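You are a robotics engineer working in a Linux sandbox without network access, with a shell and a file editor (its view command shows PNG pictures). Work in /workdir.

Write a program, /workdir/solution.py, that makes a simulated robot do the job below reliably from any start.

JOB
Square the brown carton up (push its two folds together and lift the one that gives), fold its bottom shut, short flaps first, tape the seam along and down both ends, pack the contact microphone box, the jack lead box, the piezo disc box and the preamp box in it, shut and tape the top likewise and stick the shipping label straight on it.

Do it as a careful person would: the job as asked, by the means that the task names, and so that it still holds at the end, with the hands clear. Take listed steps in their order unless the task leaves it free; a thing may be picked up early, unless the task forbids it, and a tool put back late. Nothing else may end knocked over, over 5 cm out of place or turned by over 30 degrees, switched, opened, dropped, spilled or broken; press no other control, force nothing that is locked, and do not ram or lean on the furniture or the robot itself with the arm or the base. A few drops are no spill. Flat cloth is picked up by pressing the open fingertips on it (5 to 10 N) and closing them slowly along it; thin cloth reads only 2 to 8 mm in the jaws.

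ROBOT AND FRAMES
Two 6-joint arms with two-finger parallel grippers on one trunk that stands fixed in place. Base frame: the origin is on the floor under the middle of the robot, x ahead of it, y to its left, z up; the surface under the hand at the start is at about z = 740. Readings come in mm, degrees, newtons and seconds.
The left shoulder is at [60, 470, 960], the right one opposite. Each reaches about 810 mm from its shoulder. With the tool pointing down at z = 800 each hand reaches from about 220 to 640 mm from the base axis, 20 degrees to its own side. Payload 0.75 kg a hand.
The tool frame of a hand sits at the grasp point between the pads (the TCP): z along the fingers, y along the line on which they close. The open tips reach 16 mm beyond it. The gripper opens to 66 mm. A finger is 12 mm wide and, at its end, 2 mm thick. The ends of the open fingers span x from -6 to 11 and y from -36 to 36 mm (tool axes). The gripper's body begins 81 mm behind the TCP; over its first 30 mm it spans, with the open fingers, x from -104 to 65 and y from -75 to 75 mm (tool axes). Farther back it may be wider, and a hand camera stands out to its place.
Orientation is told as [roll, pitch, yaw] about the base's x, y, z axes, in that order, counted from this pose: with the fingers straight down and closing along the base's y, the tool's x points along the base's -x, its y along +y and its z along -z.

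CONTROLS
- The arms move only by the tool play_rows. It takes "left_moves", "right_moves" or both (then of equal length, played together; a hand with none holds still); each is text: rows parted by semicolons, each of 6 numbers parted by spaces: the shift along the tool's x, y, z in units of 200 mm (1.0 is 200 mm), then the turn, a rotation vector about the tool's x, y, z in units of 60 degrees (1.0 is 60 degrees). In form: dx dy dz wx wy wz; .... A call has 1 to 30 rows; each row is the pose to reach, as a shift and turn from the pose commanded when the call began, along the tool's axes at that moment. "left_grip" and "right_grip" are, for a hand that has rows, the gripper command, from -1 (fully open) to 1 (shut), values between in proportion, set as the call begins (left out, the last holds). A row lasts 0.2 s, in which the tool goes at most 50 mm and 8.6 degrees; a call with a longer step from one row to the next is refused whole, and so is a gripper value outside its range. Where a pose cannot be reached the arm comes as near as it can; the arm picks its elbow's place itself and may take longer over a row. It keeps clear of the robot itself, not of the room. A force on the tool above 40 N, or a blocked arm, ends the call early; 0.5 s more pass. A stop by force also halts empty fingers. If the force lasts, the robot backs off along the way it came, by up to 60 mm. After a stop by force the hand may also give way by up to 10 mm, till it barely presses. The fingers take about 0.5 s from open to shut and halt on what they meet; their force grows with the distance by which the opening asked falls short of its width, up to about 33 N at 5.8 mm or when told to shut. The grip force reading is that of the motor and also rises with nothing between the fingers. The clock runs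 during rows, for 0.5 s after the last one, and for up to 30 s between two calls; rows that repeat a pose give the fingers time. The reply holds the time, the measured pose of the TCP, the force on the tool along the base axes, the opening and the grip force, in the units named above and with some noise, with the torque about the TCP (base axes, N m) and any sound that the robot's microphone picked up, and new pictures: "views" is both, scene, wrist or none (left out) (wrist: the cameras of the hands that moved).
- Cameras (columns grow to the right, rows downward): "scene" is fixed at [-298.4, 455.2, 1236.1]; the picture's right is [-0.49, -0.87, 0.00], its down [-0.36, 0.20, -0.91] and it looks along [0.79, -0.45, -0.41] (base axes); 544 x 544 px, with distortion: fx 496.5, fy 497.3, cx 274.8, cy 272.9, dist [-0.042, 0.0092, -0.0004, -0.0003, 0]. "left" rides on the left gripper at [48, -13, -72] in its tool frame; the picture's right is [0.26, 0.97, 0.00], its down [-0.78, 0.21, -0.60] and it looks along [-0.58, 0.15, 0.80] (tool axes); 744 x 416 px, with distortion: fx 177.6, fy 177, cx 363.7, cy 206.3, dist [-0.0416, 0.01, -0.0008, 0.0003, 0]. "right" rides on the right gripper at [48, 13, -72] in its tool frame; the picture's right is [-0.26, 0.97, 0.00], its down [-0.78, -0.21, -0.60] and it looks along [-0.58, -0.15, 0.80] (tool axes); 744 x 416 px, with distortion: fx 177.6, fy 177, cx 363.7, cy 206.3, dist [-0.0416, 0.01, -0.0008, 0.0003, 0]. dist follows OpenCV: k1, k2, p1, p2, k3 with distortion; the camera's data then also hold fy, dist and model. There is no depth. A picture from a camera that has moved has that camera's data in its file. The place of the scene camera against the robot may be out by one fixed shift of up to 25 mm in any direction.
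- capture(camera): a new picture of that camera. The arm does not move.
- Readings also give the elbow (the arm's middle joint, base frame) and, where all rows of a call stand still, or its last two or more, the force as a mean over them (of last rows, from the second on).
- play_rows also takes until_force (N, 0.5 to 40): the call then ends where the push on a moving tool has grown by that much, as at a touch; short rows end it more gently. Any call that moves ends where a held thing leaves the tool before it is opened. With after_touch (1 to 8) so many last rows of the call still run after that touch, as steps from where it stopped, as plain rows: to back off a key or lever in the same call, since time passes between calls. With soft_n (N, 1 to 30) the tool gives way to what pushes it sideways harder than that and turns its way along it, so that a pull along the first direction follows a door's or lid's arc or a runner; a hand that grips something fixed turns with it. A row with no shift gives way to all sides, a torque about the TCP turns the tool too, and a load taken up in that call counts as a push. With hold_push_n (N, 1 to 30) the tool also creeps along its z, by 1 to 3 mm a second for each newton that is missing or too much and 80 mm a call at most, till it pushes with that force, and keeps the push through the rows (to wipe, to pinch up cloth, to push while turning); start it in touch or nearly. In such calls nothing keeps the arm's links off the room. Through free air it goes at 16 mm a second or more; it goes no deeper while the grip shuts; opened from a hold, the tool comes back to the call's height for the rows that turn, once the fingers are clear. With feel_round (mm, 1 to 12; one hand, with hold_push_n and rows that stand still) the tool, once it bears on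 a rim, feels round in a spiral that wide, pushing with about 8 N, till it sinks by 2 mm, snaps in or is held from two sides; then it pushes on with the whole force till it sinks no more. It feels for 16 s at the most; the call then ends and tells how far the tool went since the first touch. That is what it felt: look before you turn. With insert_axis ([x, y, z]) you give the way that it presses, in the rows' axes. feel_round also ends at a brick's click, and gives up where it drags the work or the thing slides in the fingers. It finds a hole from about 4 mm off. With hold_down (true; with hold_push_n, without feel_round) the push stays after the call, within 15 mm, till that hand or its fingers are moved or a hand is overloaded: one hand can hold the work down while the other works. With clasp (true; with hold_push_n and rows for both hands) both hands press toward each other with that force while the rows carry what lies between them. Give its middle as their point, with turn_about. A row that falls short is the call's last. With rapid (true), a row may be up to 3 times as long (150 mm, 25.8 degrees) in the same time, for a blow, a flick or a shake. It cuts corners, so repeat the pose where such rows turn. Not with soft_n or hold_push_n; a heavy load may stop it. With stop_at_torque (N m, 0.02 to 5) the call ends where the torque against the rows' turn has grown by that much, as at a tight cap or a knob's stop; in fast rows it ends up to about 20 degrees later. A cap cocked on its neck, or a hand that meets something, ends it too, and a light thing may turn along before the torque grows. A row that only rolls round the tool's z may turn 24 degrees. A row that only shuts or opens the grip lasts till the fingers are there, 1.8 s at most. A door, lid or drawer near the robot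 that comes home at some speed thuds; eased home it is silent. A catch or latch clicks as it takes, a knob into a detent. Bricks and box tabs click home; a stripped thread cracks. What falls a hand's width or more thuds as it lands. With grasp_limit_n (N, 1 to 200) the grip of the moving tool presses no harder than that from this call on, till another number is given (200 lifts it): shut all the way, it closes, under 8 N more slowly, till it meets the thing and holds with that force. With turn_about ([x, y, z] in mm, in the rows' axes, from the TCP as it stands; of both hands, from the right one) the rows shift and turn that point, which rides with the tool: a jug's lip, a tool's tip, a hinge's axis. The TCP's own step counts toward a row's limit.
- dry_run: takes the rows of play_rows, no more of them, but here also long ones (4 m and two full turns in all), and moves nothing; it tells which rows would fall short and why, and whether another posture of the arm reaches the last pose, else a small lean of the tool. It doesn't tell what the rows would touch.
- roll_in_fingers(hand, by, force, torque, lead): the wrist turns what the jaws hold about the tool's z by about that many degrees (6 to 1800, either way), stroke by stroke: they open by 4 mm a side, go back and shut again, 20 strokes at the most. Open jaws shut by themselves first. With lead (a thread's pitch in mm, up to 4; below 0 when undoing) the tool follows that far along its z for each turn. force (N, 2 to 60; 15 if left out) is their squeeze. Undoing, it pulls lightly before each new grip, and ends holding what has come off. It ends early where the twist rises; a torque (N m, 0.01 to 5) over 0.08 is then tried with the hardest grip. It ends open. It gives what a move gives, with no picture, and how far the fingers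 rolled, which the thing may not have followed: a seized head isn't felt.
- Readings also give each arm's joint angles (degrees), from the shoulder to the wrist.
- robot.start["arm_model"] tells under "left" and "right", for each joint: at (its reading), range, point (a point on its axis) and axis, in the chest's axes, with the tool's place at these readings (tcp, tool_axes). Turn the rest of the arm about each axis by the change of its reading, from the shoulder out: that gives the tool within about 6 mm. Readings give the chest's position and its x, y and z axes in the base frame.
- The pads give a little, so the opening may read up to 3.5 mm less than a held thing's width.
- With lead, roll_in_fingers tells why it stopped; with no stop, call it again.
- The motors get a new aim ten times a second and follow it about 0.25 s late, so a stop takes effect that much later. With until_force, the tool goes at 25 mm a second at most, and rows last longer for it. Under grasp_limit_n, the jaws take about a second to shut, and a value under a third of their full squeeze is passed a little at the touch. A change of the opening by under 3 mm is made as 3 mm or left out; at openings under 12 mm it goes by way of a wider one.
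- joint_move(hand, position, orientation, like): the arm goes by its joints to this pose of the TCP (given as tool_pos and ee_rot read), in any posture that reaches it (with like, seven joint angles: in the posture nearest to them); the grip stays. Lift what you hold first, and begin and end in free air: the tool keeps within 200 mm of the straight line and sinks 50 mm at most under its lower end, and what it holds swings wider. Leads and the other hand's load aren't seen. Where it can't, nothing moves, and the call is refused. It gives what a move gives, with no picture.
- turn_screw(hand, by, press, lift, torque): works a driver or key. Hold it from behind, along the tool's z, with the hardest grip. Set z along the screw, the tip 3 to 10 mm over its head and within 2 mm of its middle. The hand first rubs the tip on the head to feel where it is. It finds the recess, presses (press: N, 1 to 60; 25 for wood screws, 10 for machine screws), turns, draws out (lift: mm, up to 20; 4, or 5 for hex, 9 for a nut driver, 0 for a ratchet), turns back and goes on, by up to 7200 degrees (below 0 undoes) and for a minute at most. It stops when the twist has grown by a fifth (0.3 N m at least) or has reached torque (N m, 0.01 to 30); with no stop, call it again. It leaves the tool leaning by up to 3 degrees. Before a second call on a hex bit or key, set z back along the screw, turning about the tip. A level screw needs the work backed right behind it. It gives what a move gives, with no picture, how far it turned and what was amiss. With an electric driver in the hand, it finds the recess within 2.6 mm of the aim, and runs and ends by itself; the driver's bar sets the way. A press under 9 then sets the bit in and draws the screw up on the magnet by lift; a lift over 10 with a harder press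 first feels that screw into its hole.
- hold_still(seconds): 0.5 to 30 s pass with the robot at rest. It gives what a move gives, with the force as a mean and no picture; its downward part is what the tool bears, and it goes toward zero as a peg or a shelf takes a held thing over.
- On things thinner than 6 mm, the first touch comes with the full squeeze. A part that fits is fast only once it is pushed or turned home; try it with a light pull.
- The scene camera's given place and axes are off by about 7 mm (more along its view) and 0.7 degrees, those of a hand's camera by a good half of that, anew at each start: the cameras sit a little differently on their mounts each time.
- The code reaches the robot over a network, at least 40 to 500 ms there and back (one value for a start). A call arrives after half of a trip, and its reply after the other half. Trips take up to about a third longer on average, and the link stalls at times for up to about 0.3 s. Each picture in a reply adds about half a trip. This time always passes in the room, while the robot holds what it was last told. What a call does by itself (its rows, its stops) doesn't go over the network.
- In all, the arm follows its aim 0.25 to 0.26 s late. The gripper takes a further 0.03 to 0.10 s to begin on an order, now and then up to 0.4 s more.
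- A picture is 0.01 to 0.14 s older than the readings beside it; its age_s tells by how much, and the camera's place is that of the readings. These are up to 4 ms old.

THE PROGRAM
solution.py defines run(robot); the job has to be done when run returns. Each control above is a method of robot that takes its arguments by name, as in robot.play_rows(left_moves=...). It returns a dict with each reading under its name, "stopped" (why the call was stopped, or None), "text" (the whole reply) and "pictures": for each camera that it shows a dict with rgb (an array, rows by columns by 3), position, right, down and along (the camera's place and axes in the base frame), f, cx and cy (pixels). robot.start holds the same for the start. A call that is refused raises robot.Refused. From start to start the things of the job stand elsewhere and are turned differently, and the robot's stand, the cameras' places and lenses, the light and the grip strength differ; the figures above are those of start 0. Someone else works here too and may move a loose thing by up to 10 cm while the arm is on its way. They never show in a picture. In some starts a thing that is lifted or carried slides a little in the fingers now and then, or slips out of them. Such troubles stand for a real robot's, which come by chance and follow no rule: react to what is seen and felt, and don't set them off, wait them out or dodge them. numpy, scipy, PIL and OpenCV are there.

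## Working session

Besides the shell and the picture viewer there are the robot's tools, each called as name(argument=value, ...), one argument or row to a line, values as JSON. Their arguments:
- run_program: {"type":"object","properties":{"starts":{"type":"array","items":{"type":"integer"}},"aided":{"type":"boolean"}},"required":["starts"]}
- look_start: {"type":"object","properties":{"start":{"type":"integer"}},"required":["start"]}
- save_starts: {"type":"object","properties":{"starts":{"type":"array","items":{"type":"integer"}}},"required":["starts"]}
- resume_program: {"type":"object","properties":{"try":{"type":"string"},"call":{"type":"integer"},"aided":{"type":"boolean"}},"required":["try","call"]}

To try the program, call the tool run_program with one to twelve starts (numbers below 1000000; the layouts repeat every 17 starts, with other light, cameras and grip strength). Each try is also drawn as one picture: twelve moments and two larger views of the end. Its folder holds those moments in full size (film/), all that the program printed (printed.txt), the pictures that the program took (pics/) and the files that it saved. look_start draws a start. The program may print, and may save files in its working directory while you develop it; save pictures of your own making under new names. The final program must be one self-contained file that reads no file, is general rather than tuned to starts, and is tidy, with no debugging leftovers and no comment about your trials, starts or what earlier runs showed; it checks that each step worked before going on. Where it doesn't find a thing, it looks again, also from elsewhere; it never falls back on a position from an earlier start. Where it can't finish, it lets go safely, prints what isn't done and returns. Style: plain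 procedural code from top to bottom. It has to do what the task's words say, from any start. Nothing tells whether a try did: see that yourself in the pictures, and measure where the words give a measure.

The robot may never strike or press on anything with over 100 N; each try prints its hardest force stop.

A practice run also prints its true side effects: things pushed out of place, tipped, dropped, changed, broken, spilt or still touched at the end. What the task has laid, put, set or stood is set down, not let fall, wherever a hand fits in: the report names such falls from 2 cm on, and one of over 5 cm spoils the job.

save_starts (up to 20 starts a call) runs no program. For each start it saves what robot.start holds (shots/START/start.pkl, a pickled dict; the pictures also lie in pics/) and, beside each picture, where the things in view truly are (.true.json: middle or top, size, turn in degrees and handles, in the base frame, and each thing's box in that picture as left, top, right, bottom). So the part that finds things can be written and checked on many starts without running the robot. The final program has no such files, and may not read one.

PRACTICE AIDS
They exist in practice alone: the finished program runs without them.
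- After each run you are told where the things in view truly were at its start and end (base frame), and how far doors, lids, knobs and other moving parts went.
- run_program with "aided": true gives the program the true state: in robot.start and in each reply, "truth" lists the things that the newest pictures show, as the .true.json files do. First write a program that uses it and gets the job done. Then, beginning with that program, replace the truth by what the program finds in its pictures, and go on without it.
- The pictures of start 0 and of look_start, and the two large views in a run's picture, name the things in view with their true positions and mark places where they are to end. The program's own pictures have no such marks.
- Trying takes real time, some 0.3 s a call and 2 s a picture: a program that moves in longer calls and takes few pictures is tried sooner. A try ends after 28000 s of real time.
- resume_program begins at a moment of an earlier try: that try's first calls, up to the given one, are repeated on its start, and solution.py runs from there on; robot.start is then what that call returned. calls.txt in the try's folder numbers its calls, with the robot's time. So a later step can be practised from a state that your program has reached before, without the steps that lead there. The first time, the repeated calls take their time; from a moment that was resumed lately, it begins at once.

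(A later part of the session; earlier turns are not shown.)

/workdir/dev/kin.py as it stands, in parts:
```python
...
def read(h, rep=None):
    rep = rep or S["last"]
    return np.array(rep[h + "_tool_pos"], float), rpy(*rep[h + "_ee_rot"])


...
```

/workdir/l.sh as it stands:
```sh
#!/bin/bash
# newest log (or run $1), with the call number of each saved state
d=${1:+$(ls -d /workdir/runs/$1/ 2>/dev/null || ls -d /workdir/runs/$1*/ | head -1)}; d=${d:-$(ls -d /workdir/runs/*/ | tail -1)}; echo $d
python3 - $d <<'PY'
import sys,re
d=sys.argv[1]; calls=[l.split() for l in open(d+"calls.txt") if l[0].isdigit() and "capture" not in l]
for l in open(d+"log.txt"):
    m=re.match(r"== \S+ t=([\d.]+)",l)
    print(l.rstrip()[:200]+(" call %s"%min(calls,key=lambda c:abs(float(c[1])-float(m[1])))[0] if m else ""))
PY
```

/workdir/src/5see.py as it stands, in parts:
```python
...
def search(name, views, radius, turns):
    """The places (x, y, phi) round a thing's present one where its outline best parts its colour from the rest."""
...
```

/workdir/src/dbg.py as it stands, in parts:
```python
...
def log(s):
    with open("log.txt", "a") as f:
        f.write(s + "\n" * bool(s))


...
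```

resume_program(
  try="108_start236",
  call=70,
  aided=true,
)

```text
start 236: the program ran to its end; ended at 188 s after 39 calls; force stops 0; side effects: none; picture: runs/109_start236/film.png
truly, at the start (base frame, mm): brown carton middle [425.0, 85.0, 742.0], turned -90.0 degrees; contact microphone box middle [559.0, 308.0, 767.0], turned -7.0 degrees; brown carton inside top [382.0, 85.0, 818.0], turned -90.0 degrees; jack lead box middle [363.0, 453.0, 762.0], turned -107.0 degrees; piezo disc box middle [308.0, 236.0, 762.0], turned -81.0 degrees; preamp box middle [477.0, 384.0, 766.0], turned -85.0 degrees; shipping label middle [448.0, -426.0, 815.0], turned -98.0 degrees; brown carton back bottom flap middle [338.0, -65.0, 751.0], turned to 0.0 degrees (shut 90.0, open 0.0); brown carton back wall middle [425.0, -65.0, 751.0], turned to 178.0 degrees (shut 90.0, open 0.0); brown carton front bottom flap middle [338.0, 85.0, 742.0], turned to 0.0 degrees (shut 90.0, open 0.0); brown carton left bottom flap middle [342.0, 115.0, 748.0], turned to 0.0 degrees (shut 90.0, open 0.0); brown carton back top flap middle [511.0, -65.0, 751.0], turned to 0.0 degrees (shut 90.0, open 0.0); brown carton left wall middle [425.0, 115.0, 748.0], turned to 2.0 degrees (shut 90.0, open 0.0); order board middle [456.0, 337.0, 744.0], turned -85.0 degrees; brown carton front top flap middle [511.0, 85.0, 742.0], turned to 0.0 degrees (shut 90.0, open 0.0); brown carton left top flap middle [507.0, 115.0, 748.0], turned to 0.0 degrees (shut 90.0, open 0.0)
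truly, at the end (base frame, mm): brown carton middle [383.0, 58.0, 864.0], turned -95.0 degrees; contact microphone box middle [559.0, 308.0, 767.0], turned -7.0 degrees; brown carton inside top [460.0, 52.0, 906.0], turned -95.0 degrees; jack lead box middle [363.0, 453.0, 762.0], turned -107.0 degrees; piezo disc box middle [308.0, 236.0, 762.0], turned -81.0 degrees; preamp box middle [477.0, 384.0, 766.0], turned -85.0 degrees; shipping label middle [448.0, -426.0, 815.0], turned -98.0 degrees; brown carton back bottom flap middle [436.0, -85.0, 950.0], turned to -5.5 degrees (shut 90.0, open 0.0); brown carton right bottom flap middle [396.0, -119.0, 946.0], turned to -0.8 degrees (shut 90.0, open 0.0); brown carton front bottom flap middle [383.0, 58.0, 950.0], turned to 0.1 degrees (shut 90.0, open 0.0); brown carton back wall middle [432.0, -85.0, 864.0], turned to 157.7 degrees (shut 90.0, open 0.0); brown carton right wall middle [397.0, -119.0, 864.0], turned to 22.3 degrees (shut 90.0, open 0.0); brown carton left bottom flap middle [419.0, 92.0, 946.0], turned to -0.0 degrees (shut 90.0, open 0.0); brown carton left wall middle [419.0, 92.0, 864.0], turned to 22.3 degrees (shut 90.0, open 0.0); brown carton back top flap middle [432.0, -85.0, 778.0], turned to -0.8 degrees (shut 90.0, open 0.0); brown carton right top flap middle [398.0, -118.0, 782.0], turned to 1.4 degrees (shut 90.0, open 0.0)
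truly, parts that move: brown carton back bottom flap turns from 90 (shut) to 0 (open) degrees: 0 at the start, -18.4 to 0 on the way, -5.5 at the end; brown carton back wall turns from 90 (shut) to 0 (open) degrees: 178 at the start, 152.1 to 178 on the way, 157.7 at the end; brown carton front bottom flap turns from 90 (shut) to 0 (open) degrees: 0 at the start, 0 to 0.1 on the way, 0.1 at the end; brown carton left bottom flap turns from 90 (shut) to 0 (open) degrees: 0 at the start, 0 to 0 on the way, -0 at the end; brown carton back top flap turns from 90 (shut) to 0 (open) degrees: 0 at the start, -1.4 to 0 on the way, -0.8 at the end; brown carton left wall turns from 90 (shut) to 0 (open) degrees: 2 at the start, 2 to 27.9 on the way, 22.3 at the end; brown carton front top flap turns from 90 (shut) to 0 (open) degrees: 0 at the start, 0 to 2.4 on the way, 1.3 at the end; brown carton left top flap turns from 90 (shut) to 0 (open) degrees: 0 at the start, -1.9 to 0 on the way, -1.4 at the end
```

```bash
cd /workdir && ./l.sh 109_start236 | sed 's/| l [^|]*|//'; cp runs/109_start236/peek.jpg v/p.jpg
```

```text
/workdir/runs/109_start236/
loaded 108_start236/state_spread.pkl 0.06
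  see#3 carton 0.95 [427,17,0] phi 92 th 21 0/0/0/0 || [423,14,770] yaw -89 tilt 0 phi 91 th 21 b 0/0/0/-0 t 0/0/0/-0
room 21
  see#5 carton 0.94 [426,22,0] phi 92 th 22 0/0/0/0 || [423,14,770] yaw -89 tilt 0 th 21 b 0/0/0/-0 t 0/0/0/?
(0,-38,20) t=166.4  r [309,12,807] off [-2,0,-1] F [-2,-5,4] w 62.6
     [423,14,770] yaw -89 tilt 0 th 21 b 0/0/0/-0 t 0/0/0/?
(0,-38,0) t=168.5  r [331,12,807] off [0,-1,-2] F [-2,-5,3] w 62.6
     [424,13,768] yaw -89 tilt 0 th 19 b 0/0/0/-0 t 0/0/0/?
in t=168.5  r [331,12,807] off [0,-1,-2] F [-2,-5,3] w 62.6
(0,0,0) t=170.2  r [335,11,849] off [4,-2,2] F [4,5,-6] w 4.0
     [421,30,788] yaw -82 tilt 21 th 2 b -18/-0/0/0 t -1/-2/2/?
shut t=171.9  r [335,11,849] off [4,-2,2] F [3,6,-4] w 3.4
(20,6,0) t=173.8  r [363,11,914] off [2,-2,-1] F [2,1,-5] w 2.8
     [427,28,828] yaw -85 tilt 41 th 5 b -12/-0/0/0 t -1/-2/2/?
(45,10,0) t=176.1  r [397,7,971] off [0,0,-4] F [-1,0,-4] w 2.5
     [420,21,862] yaw -87 tilt 60 phi 92 th 17 b -7/-0/0/0 t -1/?/2/?
(70,14,0) t=178.4  r [419,-7,1001] off [0,0,-1] F [-7,-6,-2] w 2.5
     [410,3,886] yaw -89 tilt 74 phi 90 th 23 b -6/-0/0/0 t -1/?/1/?
(90,14,0) t=180.9  r [419,-24,993] off [0,1,-1] F [2,2,1] w 2.5
     [390,-13,880] yaw -91 tilt 84 phi 88 th 23 b -6/-0/0/0 t -1/?/1/?
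(90,-2,0) t=183.3  r [419,-24,981] off [1,1,3] F [2,1,5] w 2.5
     [391,-18,868] yaw -90 tilt 83 phi 89 th 22 b -6/-0/0/0 t -1/?/1/?
stood t=183.3  r [419,-24,981] off [1,1,3] F [2,1,5] w 2.5
end t=187.0  r [420,-67,1018] off [1,0,4] F [8,6,0] w 39.4
     [408,-14,864] yaw -95 tilt 90 th 22 b -6/-0/0/-1 t -1/?/1/1
```

View /workdir/v/p.jpg

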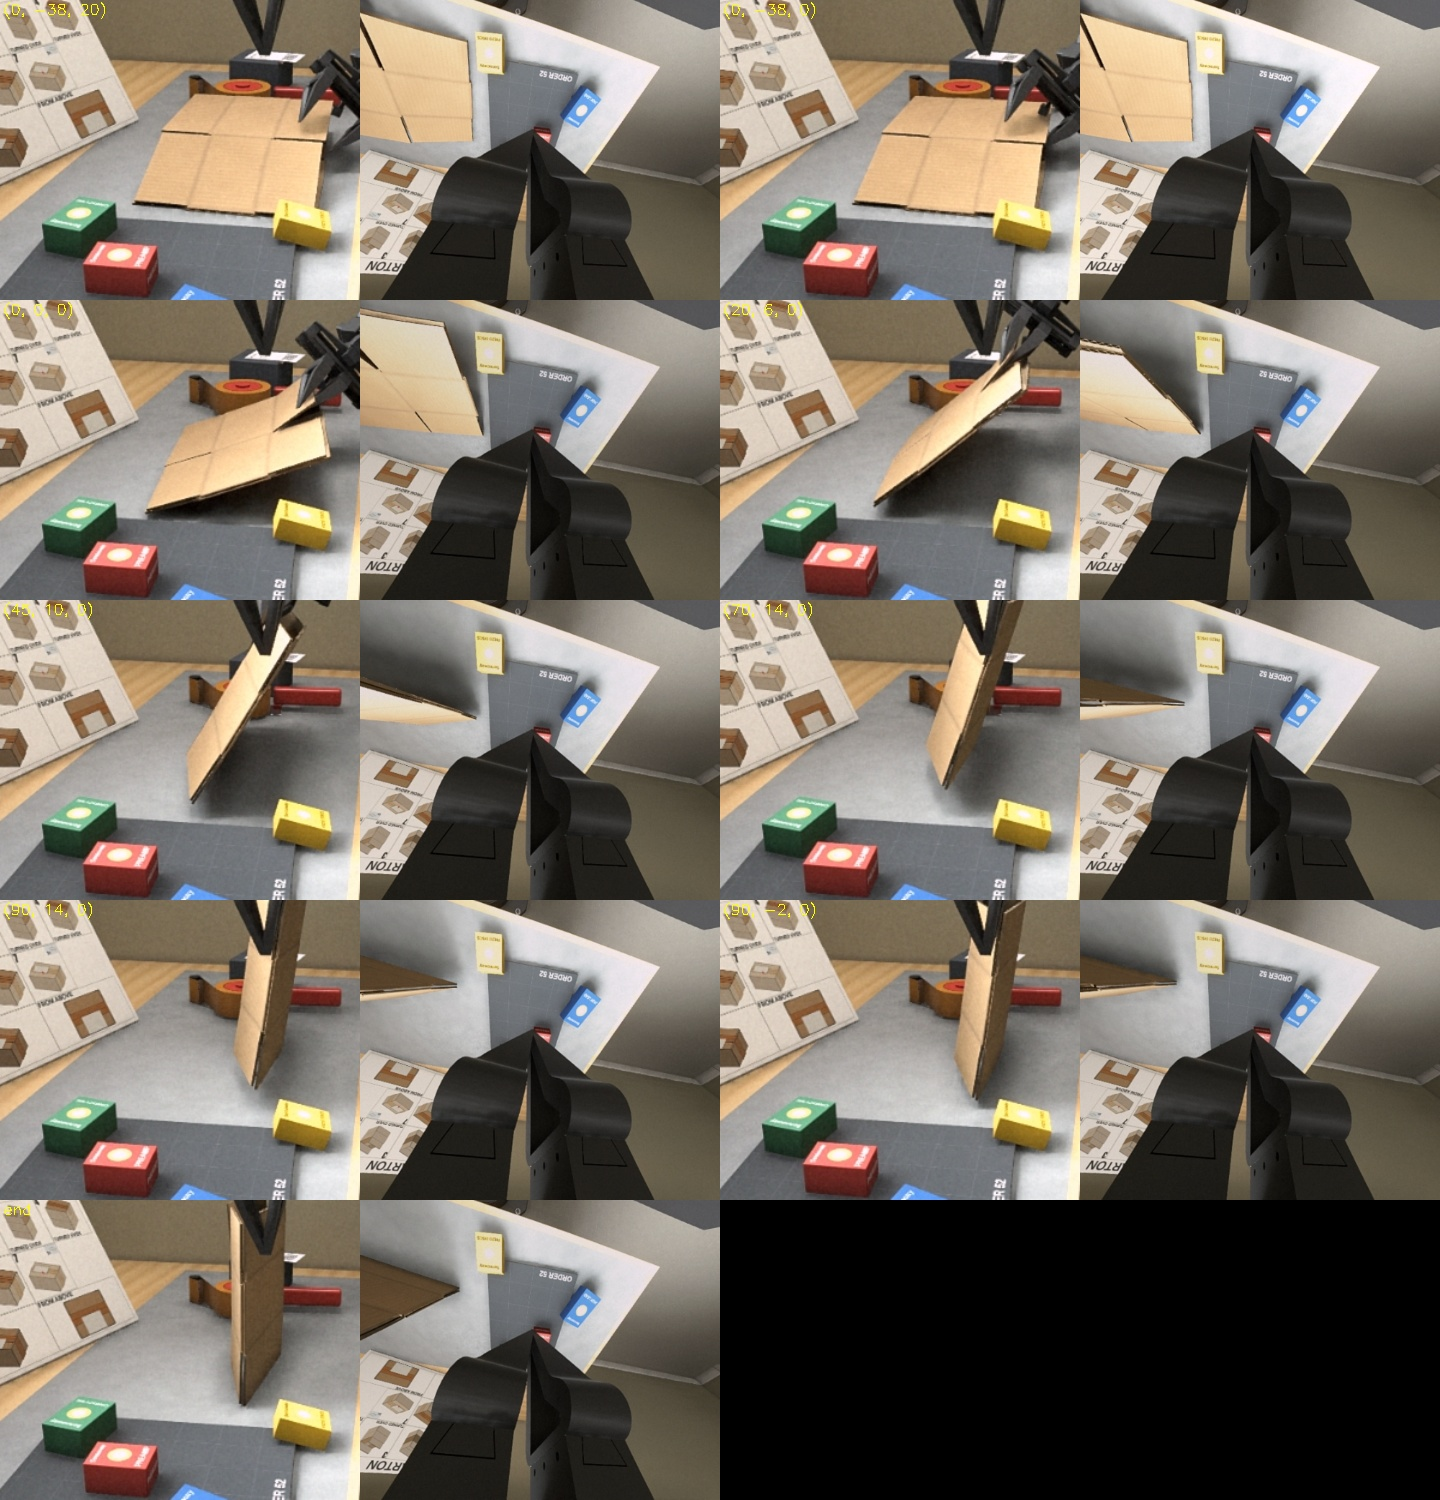

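```bash
cd /workdir && for d in runs/10[78]_start*; do grep -A2 -m1 '^stood t=' $d/log.txt | grep carton | head -1 | sed 's/.*see#[0-9]* carton//' | cut -c1-130; done
```

```text
 0.89 [419,-5,865] phi 90 th 22 -8/1/-0/-0 || [414,-10,864] yaw -91 tilt 90 phi 89 th 22 b -8/-0/0/-0 t ?/-1/1/1
 0.89 [424,-41,865] phi 86 th 23 -9/4/1/0 || [418,-44,864] yaw -94 tilt 90 phi 85 th 22 b -9/-0/0/-0 t ?/?/1/1
 0.94 [405,-22,865] phi 88 th 22 -4/-2/1/1 || [404,-19,864] yaw -92 tilt 90 phi 87 th 22 b -4/-0/0/-0 t -1/-1/1/1
 0.92 [396,-17,864] phi 90 th 21 -3/-1/1/2 || [388,-23,864] yaw -91 tilt 90 phi 88 th 21 b -1/-0/0/0 t -1/-1/?/1
 0.90 [402,-16,865] phi 90 th 21 -5/-0/-1/2 || [404,-10,864] yaw -90 tilt 90 phi 89 th 21 b -4/-0/0/0 t ?/-1/1/1
 0.88 [413,-4,865] phi 86 th 22 -8/0/-0/1 || [412,-7,864] yaw -95 tilt 90 phi 84 th 22 b -7/-0/0/-0 t ?/?/1/1
 0.86 [390,-33,864] phi 91 th 18 -3/-2/2/1 || [386,-35,864] yaw -89 tilt 90 phi 90 th 18 b -0/-0/0/0 t ?/-1/1/1
 0.80 [403,-49,865] phi 89 th 22 -4/1/-1/1 || [397,-52,864] yaw -90 tilt 90 phi 89 th 21 b -4/0/0/-0 t ?/-1/1/1
 0.94 [400,-18,865] phi 90 th 23 -5/-1/0/0 || [397,-14,864] yaw -90 tilt 90 phi 89 th 22 b -4/-0/0/-0 t ?/-1/1/1
 0.89 [411,-7,865] phi 89 th 22 -6/0/0/-0 || [404,-12,864] yaw -92 tilt 90 phi 87 th 22 b -6/-0/0/-0 t -1/-1/1/1
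 0.92 [414,-7,866] phi 88 th 23 -6/-0/-0/0 || [413,-2,864] yaw -92 tilt 90 phi 87 th 22 b -6/-0/0/-0 t -1/-1/1/1
 0.07* [392,-23,864] phi 93 th 14 -16/5/12/-3 || [330,-24,755] yaw -91 tilt 0 th 9 b -0/0/0/1 t -0/-0/0/?
 0.88 [405,-16,866] phi 89 th 21 -8/-1/1/0 || [400,-17,864] yaw -91 tilt 90 phi 88 th 21 b -6/-0/0/-0 t ?/-1/1/1
 0.75* [416,-7,865] phi 88 th 20 -7/10/0/0 || [417,-6,864] yaw -92 tilt 90 phi 87 th 19 b -7/-0/0/-0 t ?/-1/1/1
 0.92 [408,-34,864] phi 89 th 17 -7/-1/1/1 || [412,-29,864] yaw -91 tilt 90 phi 88 th 17 b -6/0/0/-0 t ?/?/1/1
 0.90 [392,-13,865] phi 90 th 21 -2/-0/1/3 || [393,-9,864] yaw -90 tilt 90 phi 89 th 21 b -1/-0/0/0 t -1/?/?/1
 0.89 [418,-9,865] phi 89 th 17 -8/1/0/1 || [418,-6,864] yaw -91 tilt 90 phi 88 th 16 b -7/-0/0/-0 t ?/?/1/1
 0.86 [421,-4,865] phi 90 th 22 -10/-2/1/1 || [420,-8,864] yaw -91 tilt 90 phi 88 th 22 b -9/-0/0/0 t ?/-1/1/1
 0.89 [394,-16,866] phi 90 th 23 -1/0/1/1 || [395,-12,864] yaw -90 tilt 90 phi 89 th 23 b -1/-0/0/0 t ?/-1/?/1
 0.94 [404,-11,864] phi 88 th 21 -9/-1/-1/1 || [405,-10,864] yaw -92 tilt 90 phi 87 th 22 b -6/-0/0/0 t -1/-1/1/1
```

```bash
cd /workdir && ./l.sh 108_start237 | awk '/== gun\+ t/,/== gun\+\+\+ t/' | cut -c1-170
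```

```text
== gun+ t=973.6 call 549
  see#174 carton 0.74 [382,-40,792] phi 141 th 93 90/92/90/92 || [379,-41,790] yaw -39 tilt 90 phi 141 th 87 b ?/?/90/90 t 90/92/90/93
  see#176 gun 0.74* [0,-0,1] phi -0 tilt 91 || err [4, 1, -1] yaw 42 tilt 92
cant 0 grasp [ 5.2  0.4 -7.7] [163.4  31.7  91.6]
  -142 -50 -40 read [-142,-2,-50] F [8,-9,-1] w 21.9 true [-138,-4,-50] lean -40 tip 0 c [2,-3] L[-2,-1,-1]
  see#177 carton 0.73 [382,-40,792] phi 141 th 93 90/92/90/92 || [379,-40,790] yaw -39 tilt 90 phi 141 th 87 b ?/?/90/90 t 90/92/90/93
  -130 -50 -40 read [-130,0,-55] F [-9,10,-9] w 21.9 true [-127,-3,-54] lean -40 tip 0 c [2,-2] L[-2,-1,-1]
  -120 -50 -40 read [-115,-2,-49] F [-15,10,-8] w 22.7 true [-119,-4,-58] lean -37 tip -1 c [2,-2] L[-3,-1,0] r
  -120 -32 -38 read [-108,0,-30] F [-13,10,-10] w 23.5 true [-121,-4,-46] lean -31 tip -0 c [2,-2] L[-3,0,0] snap, r
  -120 -12 -30 read [-105,0,-9] F [-13,11,-9] w 23.5 true [-118,-4,-22] lean -25 tip 0 c [2,-2] L[-3,0,0] r
  -120  -6 -26 read [-105,2,-5] F [-8,11,-8] w 23.5 true [-120,-2,-17] lean -20 tip 0 c [2,-2] L[-3,0,0]
  -116   9 -21 read [-108,0,9] F [-7,11,-6] w 22.7 true [-113,-2,5] lean -18 tip -0 c [2,-2] L[-3,-1,0]
  -116  12 -21 read [-108,0,12] F [-3,5,-7] w 22.6 true [-112,-3,8] lean -18 tip -0 c [2,-2] L[-3,-1,0]
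  -116  16 -21 read [-103,1,15] F [-2,3,-10] w 21.9 true [-98,3,13] lean -21 tip -2 c [2,-2] L[-3,-1,0]
  -103  14 -20 read [-94,-1,13] F [-6,11,-2] w 21.9 true [-91,1,11] lean -20 tip -2 c [2,-2] L[-3,-1,1]
   -80  14 -18 read [-78,-3,12] F [-4,9,2] w 21.9 true [-73,-1,11] lean -18 tip -2 c [2,-2] L[-3,-1,1] r
  see#179 gun 0.64* [1,0,1] phi 0 tilt 92 || err [5, 0, 0] yaw 47 tilt 92
cant 0 grasp [ 6.4  0.4 -7.7] [161.3  31.7  96.7]
   -55  14 -16 read [-56,-2,10] F [-4,9,4] w 21.9 true [-50,-5,11] lean -16 tip -0 c [2,-2] L[-3,-1,0] r
   -30  14 -15 read [-30,-1,10] F [-4,8,4] w 21.9 true [-24,-5,11] lean -15 tip -0 c [2,-2] L[-3,-1,0] r
behind t=1024.2 | l [413,23,856] off [1,-3,4] F [6,-4,22] w 65.9
  see#180 carton 0.05 [382,-40,792] phi 141 th 93 90/92/90/92 || [379,-40,790] yaw -39 tilt 90 phi 141 th 87 b ?/?/90/90 t 90/92/90/93
     5  14 -12 read [6,2,10] F [-3,7,4] w 21.9 true [14,-4,11] lean -13 tip 0 c [2,-2] L[2,2,-4] r
    40  14  -5 read [39,-2,10] F [-1,4,4] w 21.9 true [47,-7,11] lean -6 tip 0 c [2,-2] L[2,2,-3] r
    70  14  12 read [62,1,13] F [-3,-5,8] w 21.9 true [68,-6,12] lean 14 tip 1 c [2,-2] L[1,2,-3] r
  see#181 carton 0.08 [382,-40,792] phi 141 th 93 90/92/90/92 || [379,-40,790] yaw -39 tilt 90 phi 141 th 87 b ?/?/90/90 t 90/92/90/93
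    92  14  28 read [80,0,13] F [-5,-6,4] w 21.9 true [84,-7,12] lean 31 tip 1 c [2,-2] L[2,2,-4] r
   108  13  40 read [121,-6,0] F [-6,-7,-4] w 21.9 true [124,-16,0] lean 39 tip 1 c [2,-2] L[1,2,-3] r
   118  -3  48 read [119,-3,-11] F [-8,-9,-3] w 21.9 true [124,-12,-12] lean 47 tip 0 c [2,-2] L[2,2,-3]
   122  -8  53 read [117,-4,-18] F [-7,-9,-2] w 21.9 true [122,-12,-19] lean 51 tip -0 c [2,-2] L[1,2,-3]
  see#182 carton 0.07 [382,-40,792] phi 141 th 93 90/92/90/92 || [379,-40,790] yaw -39 tilt 90 phi 141 th 87 b ?/?/90/90 t 90/92/90/93
   120 -12  57 read [105,-3,-20] F [-4,-9,-2] w 23.2 true [123,-21,-33] lean 51 tip 2 c [2,-2] L[2,2,-3] r
   120 -22  57 read [100,4,-25] F [10,6,-3] w 23.5 true [124,-26,-41] lean 51 tip 4 c [2,-2] L[2,2,-3]
   120 -32  57 read [99,2,-35] F [12,8,-6] w 23.7 true [125,-29,-54] lean 50 tip 4 c [2,-2] L[2,1,-3]
   120 -41  57 read [98,0,-47] F [7,3,-8] w 23.7 true [124,-33,-64] lean 50 tip 5 c [2,-2] L[2,2,-3]
   120 -50  57 read [95,2,-45] F [4,-1,-4] w 24.2 true [124,-33,-65] lean 49 tip 5 c [2,-2] L[2,2,-3]
   120 -32  57 read [91,4,-30] F [8,4,-11] w 24.5 true [126,-32,-52] lean 45 tip 4 c [2,-2] L[2,2,-3] snap
   120 -14  57 read [88,3,-13] F [7,2,-12] w 25.1 true [126,-32,-38] lean 45 tip 5 c [2,-2] L[2,2,-3]
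   120 -23  57 read [86,5,-13] F [12,5,-2] w 25.3 true [126,-35,-41] lean 46 tip 6 c [2,-2] L[2,2,-3]
   120 -32  57 read [87,4,-21] F [7,0,2] w 25.3 true [126,-36,-48] lean 45 tip 6 c [2,-2] L[2,2,-3]
   120 -41  57 read [87,2,-41] F [4,-2,0] w 25.3 true [127,-37,-67] lean 45 tip 6 c [2,-2] L[2,2,-3]
   120 -50  57 read [87,3,-48] F [7,1,2] w 25.3 true [127,-40,-73] lean 45 tip 7 c [2,-2] L[2,2,-3]
   120 -50  46 read [105,-7,-59] F [9,10,-9] w 24.8 true [142,-39,-77] lean 34 tip 6 c [2,-2] L[2,2,-4]
   122 -50  36 read [111,-14,-59] F [10,9,-6] w 24.6 true [152,-44,-71] lean 25 tip 7 c [2,-2] L[2,2,-3]
   150 -40  32 read [153,-10,-49] F [-1,-1,-8] w 22.6 true [166,-9,-56] lean 28 tip -2 c [2,-2] L[2,2,-4]
   150  39  15 read [152,-8,25] F [7,10,-5] w 22.4 true [167,-4,20] lean 12 tip -2 c [2,-2] L[1,2,-3]
== taped+ t=1061.8 call 639
laid back t=1080.3 | r [438,-343,760] off [1,2,3] F [-2,0,10] w 21.9
  see#185 carton 0.87 [384,-40,792] phi 141 th 92 89/92/75/92 || [379,-40,790] yaw -39 tilt 90 phi 141 th 87 b ?/?/90/? t 90/92/90/93
  see#187 carton 0.78 [383,-38,792] phi 141 th 94 89/92/75/92 || [379,-40,790] yaw -39 tilt 90 phi 141 th 87 b ?/?/90/? t 90/92/90/93
== shut++ t=1102.6 call 659
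  see#189 gun 0.86 [440,-341,769] phi 6 tilt 0 || err [5, 2, 0] yaw -0 tilt 0
tilt 0 -1 slack 11
  see#191 gun 0.83 [442,-342,769] phi 6 tilt 0 || err [6, 1, 0] yaw -0 tilt 0
gun t=1121.3 | r [443,-341,761] off [-1,0,-1] F [2,-1,2] w 21.8
  see#193 gun 0.76* [-1,-0,0] phi 0 tilt 18 || err [5, 1, 0] yaw -7 tilt 18
== gun++ t=1125.5 call 673
  see#194 carton 0.75 [382,-39,792] phi 141 th 94 89/92/75/92 || [379,-40,790] yaw -39 tilt 90 phi 141 th 87 b ?/?/90/? t 90/92/90/93
  see#196 gun 0.72* [-0,-0,0] phi 0 tilt 90 || err [5, 0, -1] yaw 40 tilt 91
cant 0 grasp [ 4.   0.3 -7.9] [163.2  32.7  89.5]
  -142 -50 -40 read [-143,0,-50] F [7,-9,-1] w 21.8 true [-139,-2,-49] lean -40 tip -1 c [2,-3] L[-1,0,0]
  see#197 carton 0.75 [382,-39,792] phi 141 th 94 89/92/75/92 || [379,-40,790] yaw -39 tilt 90 th 87 b ?/?/90/? t 90/92/90/?
  -130 -50 -40 read [-129,0,-52] F [-9,11,-10] w 21.8 true [-125,-2,-51] lean -41 tip -0 c [2,-3] L[-1,0,0]
  -120 -50 -40 read [-115,0,-48] F [-13,8,-9] w 22.7 true [-120,-3,-59] lean -36 tip -1 c [2,-3] L[-1,0,-1] rsnap, r
  -120 -32 -38 read [-109,0,-29] F [-13,10,-11] w 23.4 true [-119,-4,-44] lean -32 tip -0 c [2,-3] L[-1,-1,0] snap, r
  -120 -12 -30 read [-107,0,-10] F [-12,11,-8] w 23.4 true [-120,-1,-24] lean -24 tip -1 c [2,-3] L[-1,-1,0] r
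  -120  -6 -26 read [-106,2,-3] F [-9,11,-7] w 23.4 true [-120,-2,-15] lean -20 tip -0 c [2,-3] L[-1,-1,0]
  -116   9 -21 read [-108,0,10] F [-8,10,-6] w 22.7 true [-116,-4,3] lean -17 tip 0 c [2,-3] L[-1,-1,0]
  -116  12 -21 read [-108,-1,11] F [-3,4,-8] w 22.6 true [-115,-3,4] lean -17 tip -0 c [2,-3] L[-1,0,0]
  -116  16 -21 read [-106,1,15] F [-2,3,-10] w 22.1 true [-103,4,12] lean -20 tip -2 c [2,-3] L[-1,0,0]
  -114  14 -21 read [-101,0,14] F [-6,11,-6] w 21.9 true [-100,2,11] lean -20 tip -2 c [2,-3] L[-1,0,0]
  -103  14 -20 read [-95,0,14] F [-6,11,-1] w 21.9 true [-92,1,11] lean -20 tip -2 c [2,-3] L[-2,0,0] r
   -80  14 -18 read [-77,-3,13] F [-4,9,2] w 21.9 true [-74,-2,11] lean -18 tip -1 c [2,-3] L[-1,0,0] r
  see#199 gun 0.65* [1,0,1] phi 0 tilt 91 || err [5, 0, 1] yaw 45 tilt 91
cant 0 grasp [ 5.2  0.3 -7.9] [162.1  32.7  93.3]
   -55  14 -16 read [-59,-2,10] F [-5,7,4] w 21.9 true [-52,-6,11] lean -16 tip 0 c [2,-3] L[-1,0,0] r
   -30  14 -15 read [-31,0,11] F [-4,7,4] w 21.9 true [-25,-6,11] lean -15 tip 0 c [2,-3] L[-1,0,0] r
behind t=1174.6 | l [414,22,856] off [2,-3,3] F [4,-2,22] w 65.9
  see#200 carton 0.05 [382,-39,792] phi 141 th 94 89/92/75/92 || [379,-40,790] yaw -39 tilt 90 th 87 b ?/?/90/? t 90/92/90/?
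     5  14 -12 read [5,0,11] F [-3,7,4] w 21.9 true [11,-7,11] lean -13 tip 1 c [2,-3] L[3,1,-3] r
    40  14  -5 read [43,-2,11] F [-2,-1,5] w 21.9 true [51,-6,11] lean -6 tip -0 c [2,-3] L[2,1,-4] r
    70  14  12 read [62,3,13] F [-3,-4,8] w 21.9 true [65,-5,12] lean 16 tip 1 c [2,-3] L[2,1,-4] r
  see#201 carton 0.07 [382,-39,792] phi 141 th 94 89/92/75/92 || [379,-40,790] yaw -39 tilt 90 th 87 b ?/?/90/? t 90/92/90/?
    92  14  28 read [80,-2,12] F [-4,-6,5] w 21.9 true [84,-9,12] lean 31 tip 1 c [2,-3] L[2,1,-4] r
   108  13  40 read [122,-5,-1] F [-7,-8,-4] w 21.9 true [125,-13,-2] lean 38 tip 1 c [2,-3] L[2,1,-3] r
   118  -3  48 read [119,-4,-13] F [-9,-9,-3] w 21.9 true [123,-12,-14] lean 47 tip 0 c [2,-3] L[2,1,-4]
   122  -8  53 read [119,-2,-19] F [-7,-9,-3] w 21.9 true [123,-12,-19] lean 52 tip 1 c [2,-3] L[2,1,-4]
  see#202 carton 0.05 [382,-39,792] phi 141 th 94 89/92/75/92 || [379,-40,790] yaw -39 tilt 90 th 87 b ?/?/90/? t 90/92/90/?
   120 -12  57 read [105,-3,-22] F [-4,-9,-1] w 23.2 true [123,-21,-34] lean 51 tip 2 c [2,-3] L[2,1,-3] r
   120 -22  57 read [102,2,-27] F [11,5,-4] w 23.5 true [123,-24,-42] lean 52 tip 4 c [2,-3] L[2,1,-3]
   120 -32  57 read [99,1,-37] F [12,7,-6] w 23.7 true [124,-29,-54] lean 51 tip 4 c [2,-3] L[2,1,-3]
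   120 -41  57 read [98,1,-45] F [8,4,-8] w 23.8 true [123,-30,-62] lean 50 tip 4 c [2,-3] L[1,1,-3]
   120 -50  57 read [95,3,-48] F [12,5,-5] w 24.2 true [125,-32,-68] lean 48 tip 5 c [2,-3] L[1,1,-3]
   120 -32  57 read [90,4,-29] F [5,2,-11] w 24.8 true [125,-31,-51] lean 45 tip 5 c [2,-3] L[1,1,-3] snap
   120 -14  57 read [89,6,-10] F [13,10,-11] w 25.0 true [126,-30,-35] lean 45 tip 5 c [2,-3] L[1,1,-3]
   120 -23  57 read [88,6,-10] F [8,1,1] w 25.1 true [125,-31,-37] lean 46 tip 5 c [2,-3] L[1,1,-3]
   120 -32  57 read [87,3,-27] F [8,1,2] w 25.1 true [125,-36,-53] lean 46 tip 6 c [2,-3] L[1,1,-3]
   120 -41  57 read [87,2,-40] F [7,-1,1] w 25.3 true [125,-39,-65] lean 46 tip 7 c [2,-3] L[1,1,-3]
   120 -50  57 read [87,2,-50] F [7,-1,1] w 25.3 true [127,-38,-75] lean 45 tip 7 c [2,-3] L[1,1,-3]
   120 -50  46 read [103,-7,-59] F [8,9,-9] w 25.0 true [139,-39,-77] lean 35 tip 6 c [2,-3] L[1,1,-3]
   122 -50  36 read [111,-13,-59] F [10,10,-7] w 24.8 true [147,-44,-70] lean 26 tip 7 c [2,-3] L[1,1,-3]
   150 -40  32 read [153,-9,-46] F [0,-1,-8] w 23.7 true [179,-25,-55] lean 24 tip 2 c [2,-3] L[1,1,-3]
   150  39  15 read [151,-6,30] F [7,11,-4] w 22.6 true [167,2,25] lean 11 tip -4 c [2,-3] L[1,1,-3]
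== taped++ t=1212.6 call 762
laid back t=1233.0 | r [440,-342,761] off [3,2,3] F [-4,-1,11] w 21.9
  see#205 carton 0.86 [384,-40,792] phi 141 th 93 89/92/75/92 || [379,-40,790] yaw -39 tilt 90 phi 141 th 87 b ?/?/90/? t 90/92/90/93
  see#207 carton 0.76 [382,-37,792] phi 141 th 93 89/92/75/92 || [379,-40,790] yaw -39 tilt 90 phi 141 th 87 b ?/?/90/? t 90/92/90/93
== shut+++ t=1256.2 call 785
  see#209 gun 0.86 [442,-342,768] phi 5 tilt 0 || err [4, 1, -1] yaw -1 tilt 0
tilt 0 -1 slack 12
  see#211 gun 0.84 [443,-342,768] phi 5 tilt 0 || err [5, 0, -1] yaw -1 tilt 0
gun t=1272.1 | r [447,-341,761] off [1,0,-1] F [1,0,5] w 21.8
  see#213 gun 0.76* [-3,-0,-0] phi 0 tilt 18 || err [5, 0, 0] yaw -6 tilt 19
== gun+++ t=1276.3 call 796
```

```bash
cd /workdir && cat > dev/far.py <<'E'
import sys,re,glob
pat=re.compile(r"^\s+(-?\d+)\s+(-?\d+)\s+(-?\d+) read \[(-?\d+),(-?\d+),(-?\d+)\] F \[.*?\] w ([\d.]+)(?: true \[(-?\d+),(-?\d+),(-?\d+)\] lean (-?\d+) tip (-?\d+))?(?: c \[(-?\d+),(-?\d+)\])? L\[.*?\]\s*(.*)")
for run in sys.argv[1:]:
  for d in sorted(glob.glob("runs/%s*"%run)):
    try: L=open(d+"/log.txt").read().split("== gun")[1:]
    except FileNotFoundError: continue
    for blk in L:
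        rows=[pat.match(l) for l in blk.split("== taped")[0].splitlines()]
        rows=[m for m in rows if m]
        if not rows: continue
        rest=float(rows[0][7]); out=""
        for m in rows:
            key=(int(m[1]),int(m[3]))
            if key in((92,28),(122,53)) or key==(120,57):
                lat="%d"%(int(m[9])-int(m[14] or 0)) if m[9] else "?"
                out+=" %s/%.1f%s"%(lat,float(m[7])-rest,"".join("S" if x.startswith("s") else "r" for x in re.findall("snap|r",m[15])))
                if key==(122,53): out+=" |"
        cant=re.findall(r"cant (\d+)",blk.split("== taped")[0])
        f=re.search("FAILED (.*)",blk.split("== taped")[0])
        print(d[5:].replace("start",""),"c"+cant[-1],out,"F:"+f[1][13:30] if f else "")
E
python3 dev/far.py 105 107 108
```

```text
105_18 c0  -6/0.3r -10/0.3 | -6/1.5r -2/1.5r -3/1.5 -6/1.5 -9/1.5 
105_18 c0  -2/0.3r -3/0.0 | 1/1.2r 4/1.2rSr 9/1.2 8/1.2 4/1.2r 
105_19 c0  -3/0.0r -3/0.0 | 5/0.7r 5/0.7 3/0.7 -1/1.0r -3/1.0 
105_19 c2  -5/0.0r -6/0.0 | 0/0.7r 0/1.0r -2/1.0 -4/1.0SrSrSr -6/1.0r 
105_20 c0  -8/0.0r -6/0.0 | -7/0.8r -9/1.2 -10/1.6r -11/1.6 -10/1.6 
105_20 c0  3/0.0r 1/0.0 | -6/1.2r -7/1.2 -7/1.6r -7/1.6Sr -9/1.6r 
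105_21 c0  -10/0.0r -5/0.0 | -4/0.6r 0/1.0 0/1.0 -6/1.0r -11/1.3 
105_21 c0  -4/0.0r 0/0.0 | -5/1.0r -8/1.3 -10/1.7r -11/1.7Sr -10/1.7r 
105_22 c0  -2/0.0r -19/0.0 | -16/1.1 -20/1.9 -24/2.6 -31/3.0 -36/3.4S -36/4.1 -36/4.1 -37/4.1 -39/4.1 -41/4.1 -42/4.1 
105_22 c0  -4/0.0Sr -6/0.0 | -3/1.1r -5/1.1 -9/1.5r -10/1.5 -9/1.5 
105_22 c0  -2/0.0rr 3/0.0 | -1/0.7r -9/1.5 -10/1.5r -11/1.5 -9/1.5 
105_22 c0  -1/0.0r 1/0.0 | 2/1.1r 1/1.5 -1/1.5r -1/1.5 0/1.5Sr 
105_26 c0  -2/0.0 -19/0.0 | -8/0.8r -14/1.2 -18/1.2r -19/1.2 -18/1.2 
105_26 c0  0/0.0 0/0.0 | -1/0.8r -2/0.8 -2/1.2r -3/1.2Sr -3/1.2r 
105_30 c0  -7/0.0r -5/0.0 | -3/1.0r -6/1.6r -6/1.6 -7/1.6 -8/1.6 
105_30 c0  -2/0.0r 3/0.0 | -4/1.1r -4/1.4rSr -3/1.4 -6/1.4 -8/1.4 
105_31 c0  -4/0.1 -1/0.0 | -1/1.5r 1/1.7r 2/1.7 -3/1.7 -4/1.7 
105_31 c0  -2/0.0 -4/0.0 | 0/1.6r 3/1.6r 6/1.6 5/1.6 3/1.6 
105_40 c0  -4/0.0 -2/0.0 | 2/1.1r 2/1.1r -2/1.1 -2/1.1 -3/1.1 
105_40 c0  -152/0.0 3/0.0 | 5/1.5r 7/1.5rSr 8/1.5 5/1.5 4/1.5r 
105_41 c0  2/0.0rr 0/0.0 | -2/1.0r -6/1.5 -9/1.7r -11/1.7 -10/1.7 
105_41 c0  3/0.0rr 2/0.0 | 2/0.8r 2/1.0 0/1.2r -1/1.2Sr 3/1.2 
105_42 c2  -6/0.0r -7/0.0 | -7/1.0r -5/1.2 -2/1.2 -7/1.2 -12/1.4 -13/1.6 -12/1.6r -18/1.6 -21/1.6 -23/1.6 -24/1.6 
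105_42 c0  1/0.0r 0/0.0 | -2/0.8r 4/0.8 10/0.8 10/0.8 5/0.8 8/0.8 4/1.2 0/1.4 1/1.4 -1/1.4Sr -1/1.4r 
105_45 c0  -8/0.0rr -9/0.0 | -8/1.0r -11/1.2 -12/1.3r -12/1.3 -11/1.3 
105_45 c0  -9/0.0r -11/0.0 | -11/1.2r -11/1.2 -9/1.3r -11/1.3Sr -11/1.3r 
107_212 c0  0/0.0r -17/0.0 | -10/0.8r -15/1.1r -14/1.5 -15/1.5 -16/1.5 
107_212 c0  1/0.0r -3/0.0 | -2/0.8r -1/1.1 -2/1.1r -3/1.1Sr -1/1.1r 
107_215 c0  -4/0.0r -7/0.0 | -3/0.9r -7/1.3r -9/1.4 -10/1.4 -8/1.4 
107_215 c0  -3/0.0r -3/0.0 | -4/0.6r -3/0.7 -5/0.9r -4/0.9Sr -3/0.9 
107_216 c0  -4/0.0r 0/0.0 | 6/1.1r 4/1.1 5/1.1 4/1.1r 0/1.1 
107_216 c2  -2/0.0r 0/0.0 | 0/1.1r 0/1.3r 1/1.3 -1/1.3Sr 0/1.3 
107_217 c0  2/0.0 -5/0.0 | -16/2.1r -20/2.4 -23/2.9 -25/3.2 -26/3.4S -27/4.2 -28/5.0 F:is held up
107_217 c0  -3/0.0r -2/0.0 | -6/1.1r -7/1.3r -5/1.6 -7/1.6 -8/1.6 
107_217 c0  0/0.0r 1/0.0 | -10/1.3 -8/1.9r -10/2.1 -10/2.1Sr -12/2.4 
107_218 c0  4/0.0r 0/0.0 | -9/1.5r -11/1.9r -11/1.9 -11/1.9 -10/1.9 
107_218 c2  -1/0.0r -2/0.0 | -2/0.8r 4/1.1 9/1.1 9/1.1 5/1.1 7/1.1 4/1.1 0/1.1 0/1.1 -1/1.5Sr 0/1.5 F:is held up
107_218 c0  4/0.0r 6/0.0 | 5/0.8r 8/0.8 11/0.8 11/0.8Sr 8/0.8 
107_219 c0  -2/0.0r 1/0.0 | -3/0.9r -6/1.2 -10/1.6r -11/1.6 -9/1.6 
107_219 c0  1/0.0r -1/0.0 | -3/0.9r -5/1.2r -6/1.2Sr -4/1.6 -2/1.6r 
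107_220 c0  -4/0.0rr -4/0.0 | -5/1.2r -1/1.2r -1/1.2 -8/1.2 -9/1.2 
107_220 c0  -5/0.0r -5/0.0 | -4/1.2r -1/1.2rSr -1/1.2 -4/1.2 -6/1.2r 
107_232 c0  -2/-0.3r -2/0.0 | -1/1.2r 0/1.2r -1/1.2 -3/1.2 -5/1.2 
107_232 c0  -4/0.0rr -4/-0.3 | 0/0.9r 1/0.9 0/1.2r -1/1.2Sr -3/1.2r 
108_233 c0  -5/0.0r -5/0.0 | 2/1.4 8/1.4 8/1.4 2/1.7r -4/1.7 -1/1.7 0/1.7r -5/1.7 -7/1.7r -6/1.7 -3/1.7 
108_233 c0  -153/0.0r 4/0.0 | 4/1.3 7/1.4 9/1.4 6/1.7Sr -3/2.3r 
108_233 c0  -153/0.0 -1/0.2 | -3/1.9r 4/1.9r 2/1.9 3/1.9Sr 1/1.9r 
108_234 c0  -1/0.0r 3/0.0 | 3/1.2 7/1.3rr 8/1.3 2/1.4 2/1.4 
108_234 c0  -2/0.0 0/0.0 | 4/1.3 7/1.4r 8/1.5Sr 8/1.5 3/1.6 
108_235 c0  -1/0.0r 2/0.0 | 0/0.8r -7/1.1 -10/1.1r -11/1.1 -10/1.1 
108_235 c0  1/0.0r -3/0.0 | -4/0.6r -6/1.1 -7/1.1r -7/1.1Sr -4/1.1 
108_237 c0  -1/0.0r -1/0.0 | -6/0.8r -8/1.3 -9/1.5r -10/1.5 -9/1.5 
108_237 c0  -5/0.0r -10/0.0 | -19/1.3r -24/1.6 -27/1.8 -31/1.8 -31/2.3 -30/2.6S -30/3.2 -33/3.4 -34/3.4 -35/3.4 -38/3.4 
108_237 c0  -6/0.1r -9/0.1 | -18/1.4r -21/1.7 -26/1.9 -27/2.0 -29/2.4 -28/3.0S -27/3.2 -28/3.3 -33/3.3 -36/3.5 -35/3.5 
108_237 c0  -6/0.1r -6/0.1 | -17/1.7r -22/1.9 -26/2.0 -26/2.0 -28/2.4 -28/3.0S -30/3.3 -30/3.5 -32/3.5 -33/3.5 -34/3.6 
108_237 c0  -4/0.0 -6/0.0 | -25/2.4rS -25/2.7 -24/2.7 -27/2.7 -26/2.7 -27/3.5 -27/4.0 -27/4.0 -30/4.0 -33/4.0 -32/4.0 
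108_237 c0  -5/0.2r -5/0.0 | -20/1.9r -22/2.3 -23/2.3 -24/2.3 -25/2.4 -24/3.1S -27/3.7 -27/3.7 -31/3.7 -33/3.9 -33/3.9 
108_238 c0  1/0.0r -1/0.0 | 1/1.0r -8/1.7r -10/1.7 -10/1.7 -10/1.7 
108_238 c0  -4/0.0r -5/0.0 | -11/1.0r -15/1.3r -14/1.5 -13/1.5 -12/1.5 
108_239 c2  -7/0.0r -9/0.0 | -10/0.6r -10/1.1 -13/1.1 -18/1.1 -18/1.1 -17/1.1 -14/1.1 -17/1.1 -20/1.1 -20/1.1 -18/1.1 
108_239 c2  -6/0.0Srr -5/0.0 | 1/0.6r 5/0.6 4/0.6 -1/0.6r -1/0.6 
108_239 c2  -15/0.0S -12/0.0 | -11/0.4r -10/0.6 -11/0.6 -15/0.6 -22/1.1 -20/1.1 -23/1.6 -26/1.8 -31/1.8 -32/1.8 -33/1.8 F:is held up
108_239 c2  12/0.0 F: cannot reach [ 2
108_239 c2  -7/0.0Srr -5/0.0 | -3/0.6r 7/0.9r -7/1.1r -3/1.1 5/1.1 
108_239 c0  3/0.0r 3/0.0 | 6/0.6r 7/0.9r 6/0.9 7/0.9Sr 5/0.9r 
108_240 c0  3/0.2r 1/0.2 | -5/0.9r -9/1.3r -8/1.5 -8/1.5 -7/1.5 
108_240 c0  1/0.2 -5/0.2r | -8/1.3r -8/1.5r -6/1.5Sr -6/1.5r -4/1.5 
108_241 c0  -5/0.0r -5/0.0 | -8/1.0r -8/1.3 -7/1.3r -11/1.3 -9/1.3 
108_241 c0  -6/0.0r -7/0.0 | -12/1.3r -16/1.6 -20/2.0 -20/2.0 -24/2.6 -28/3.3 -27/3.6S -29/3.9 -33/3.9 -31/3.9 -31/3.9 
108_241 c0  -7/0.0r -6/0.0 | -9/1.3r -6/1.3r -12/1.6Sr -10/1.6 -8/1.6r 
108_242 c0  -10/0.0r -9/0.0 | -10/1.0r -17/1.2 -22/1.7r -24/1.7 -28/1.7 
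108_242 c0  2/0.0r 1/0.0 | 1/0.8r 1/1.0 -4/1.0r -3/1.2Sr -2/1.2 
108_243 c0  -7/0.0r -6/0.0 | -10/1.3r -14/1.6r -12/1.6 -16/1.6 -16/1.6 
108_243 c0  -2/0.0rr -2/0.0 | 1/1.3r 3/1.3 7/1.3 6/1.3 1/1.3Sr 
108_244 c0  -7/0.0 -24/0.1 | -27/2.0 -35/3.0 -33/3.0 -34/3.0 -33/3.2 -36/3.9S -36/4.1 -39/4.1 -39/4.1 -39/4.1 -42/4.1 
108_244 c0  -11/0.0Sr -8/0.0 | -14/1.5r -20/1.9 -22/1.9 -24/2.0 -26/2.4S -26/3.4 -30/3.7 -30/3.9 -31/3.9 -30/3.9 -33/3.9 
108_244 c0  -9/0.0 -13/0.0 | -20/1.9r -23/2.0 -25/2.2 -25/2.2 -25/2.4S -27/3.6 -30/4.1 -30/4.1 -32/4.1 -32/4.1 -32/4.1 
108_244 c0  -14/0.0S -11/0.0 | -20/1.5r -23/1.7 -26/1.7 -24/1.7 -28/2.0 -27/2.6S -33/3.4 F:is held up
108_244 c0  -10/0.0r -6/0.0 | -10/1.1r -12/1.3r -16/1.5 -19/1.5 -19/1.7 
108_244 c0  F:is held up
108_244 c0  1/0.0 0/0.0 | -3/1.5r -3/1.7r -6/1.9Sr -4/1.9 -4/1.9r 
```

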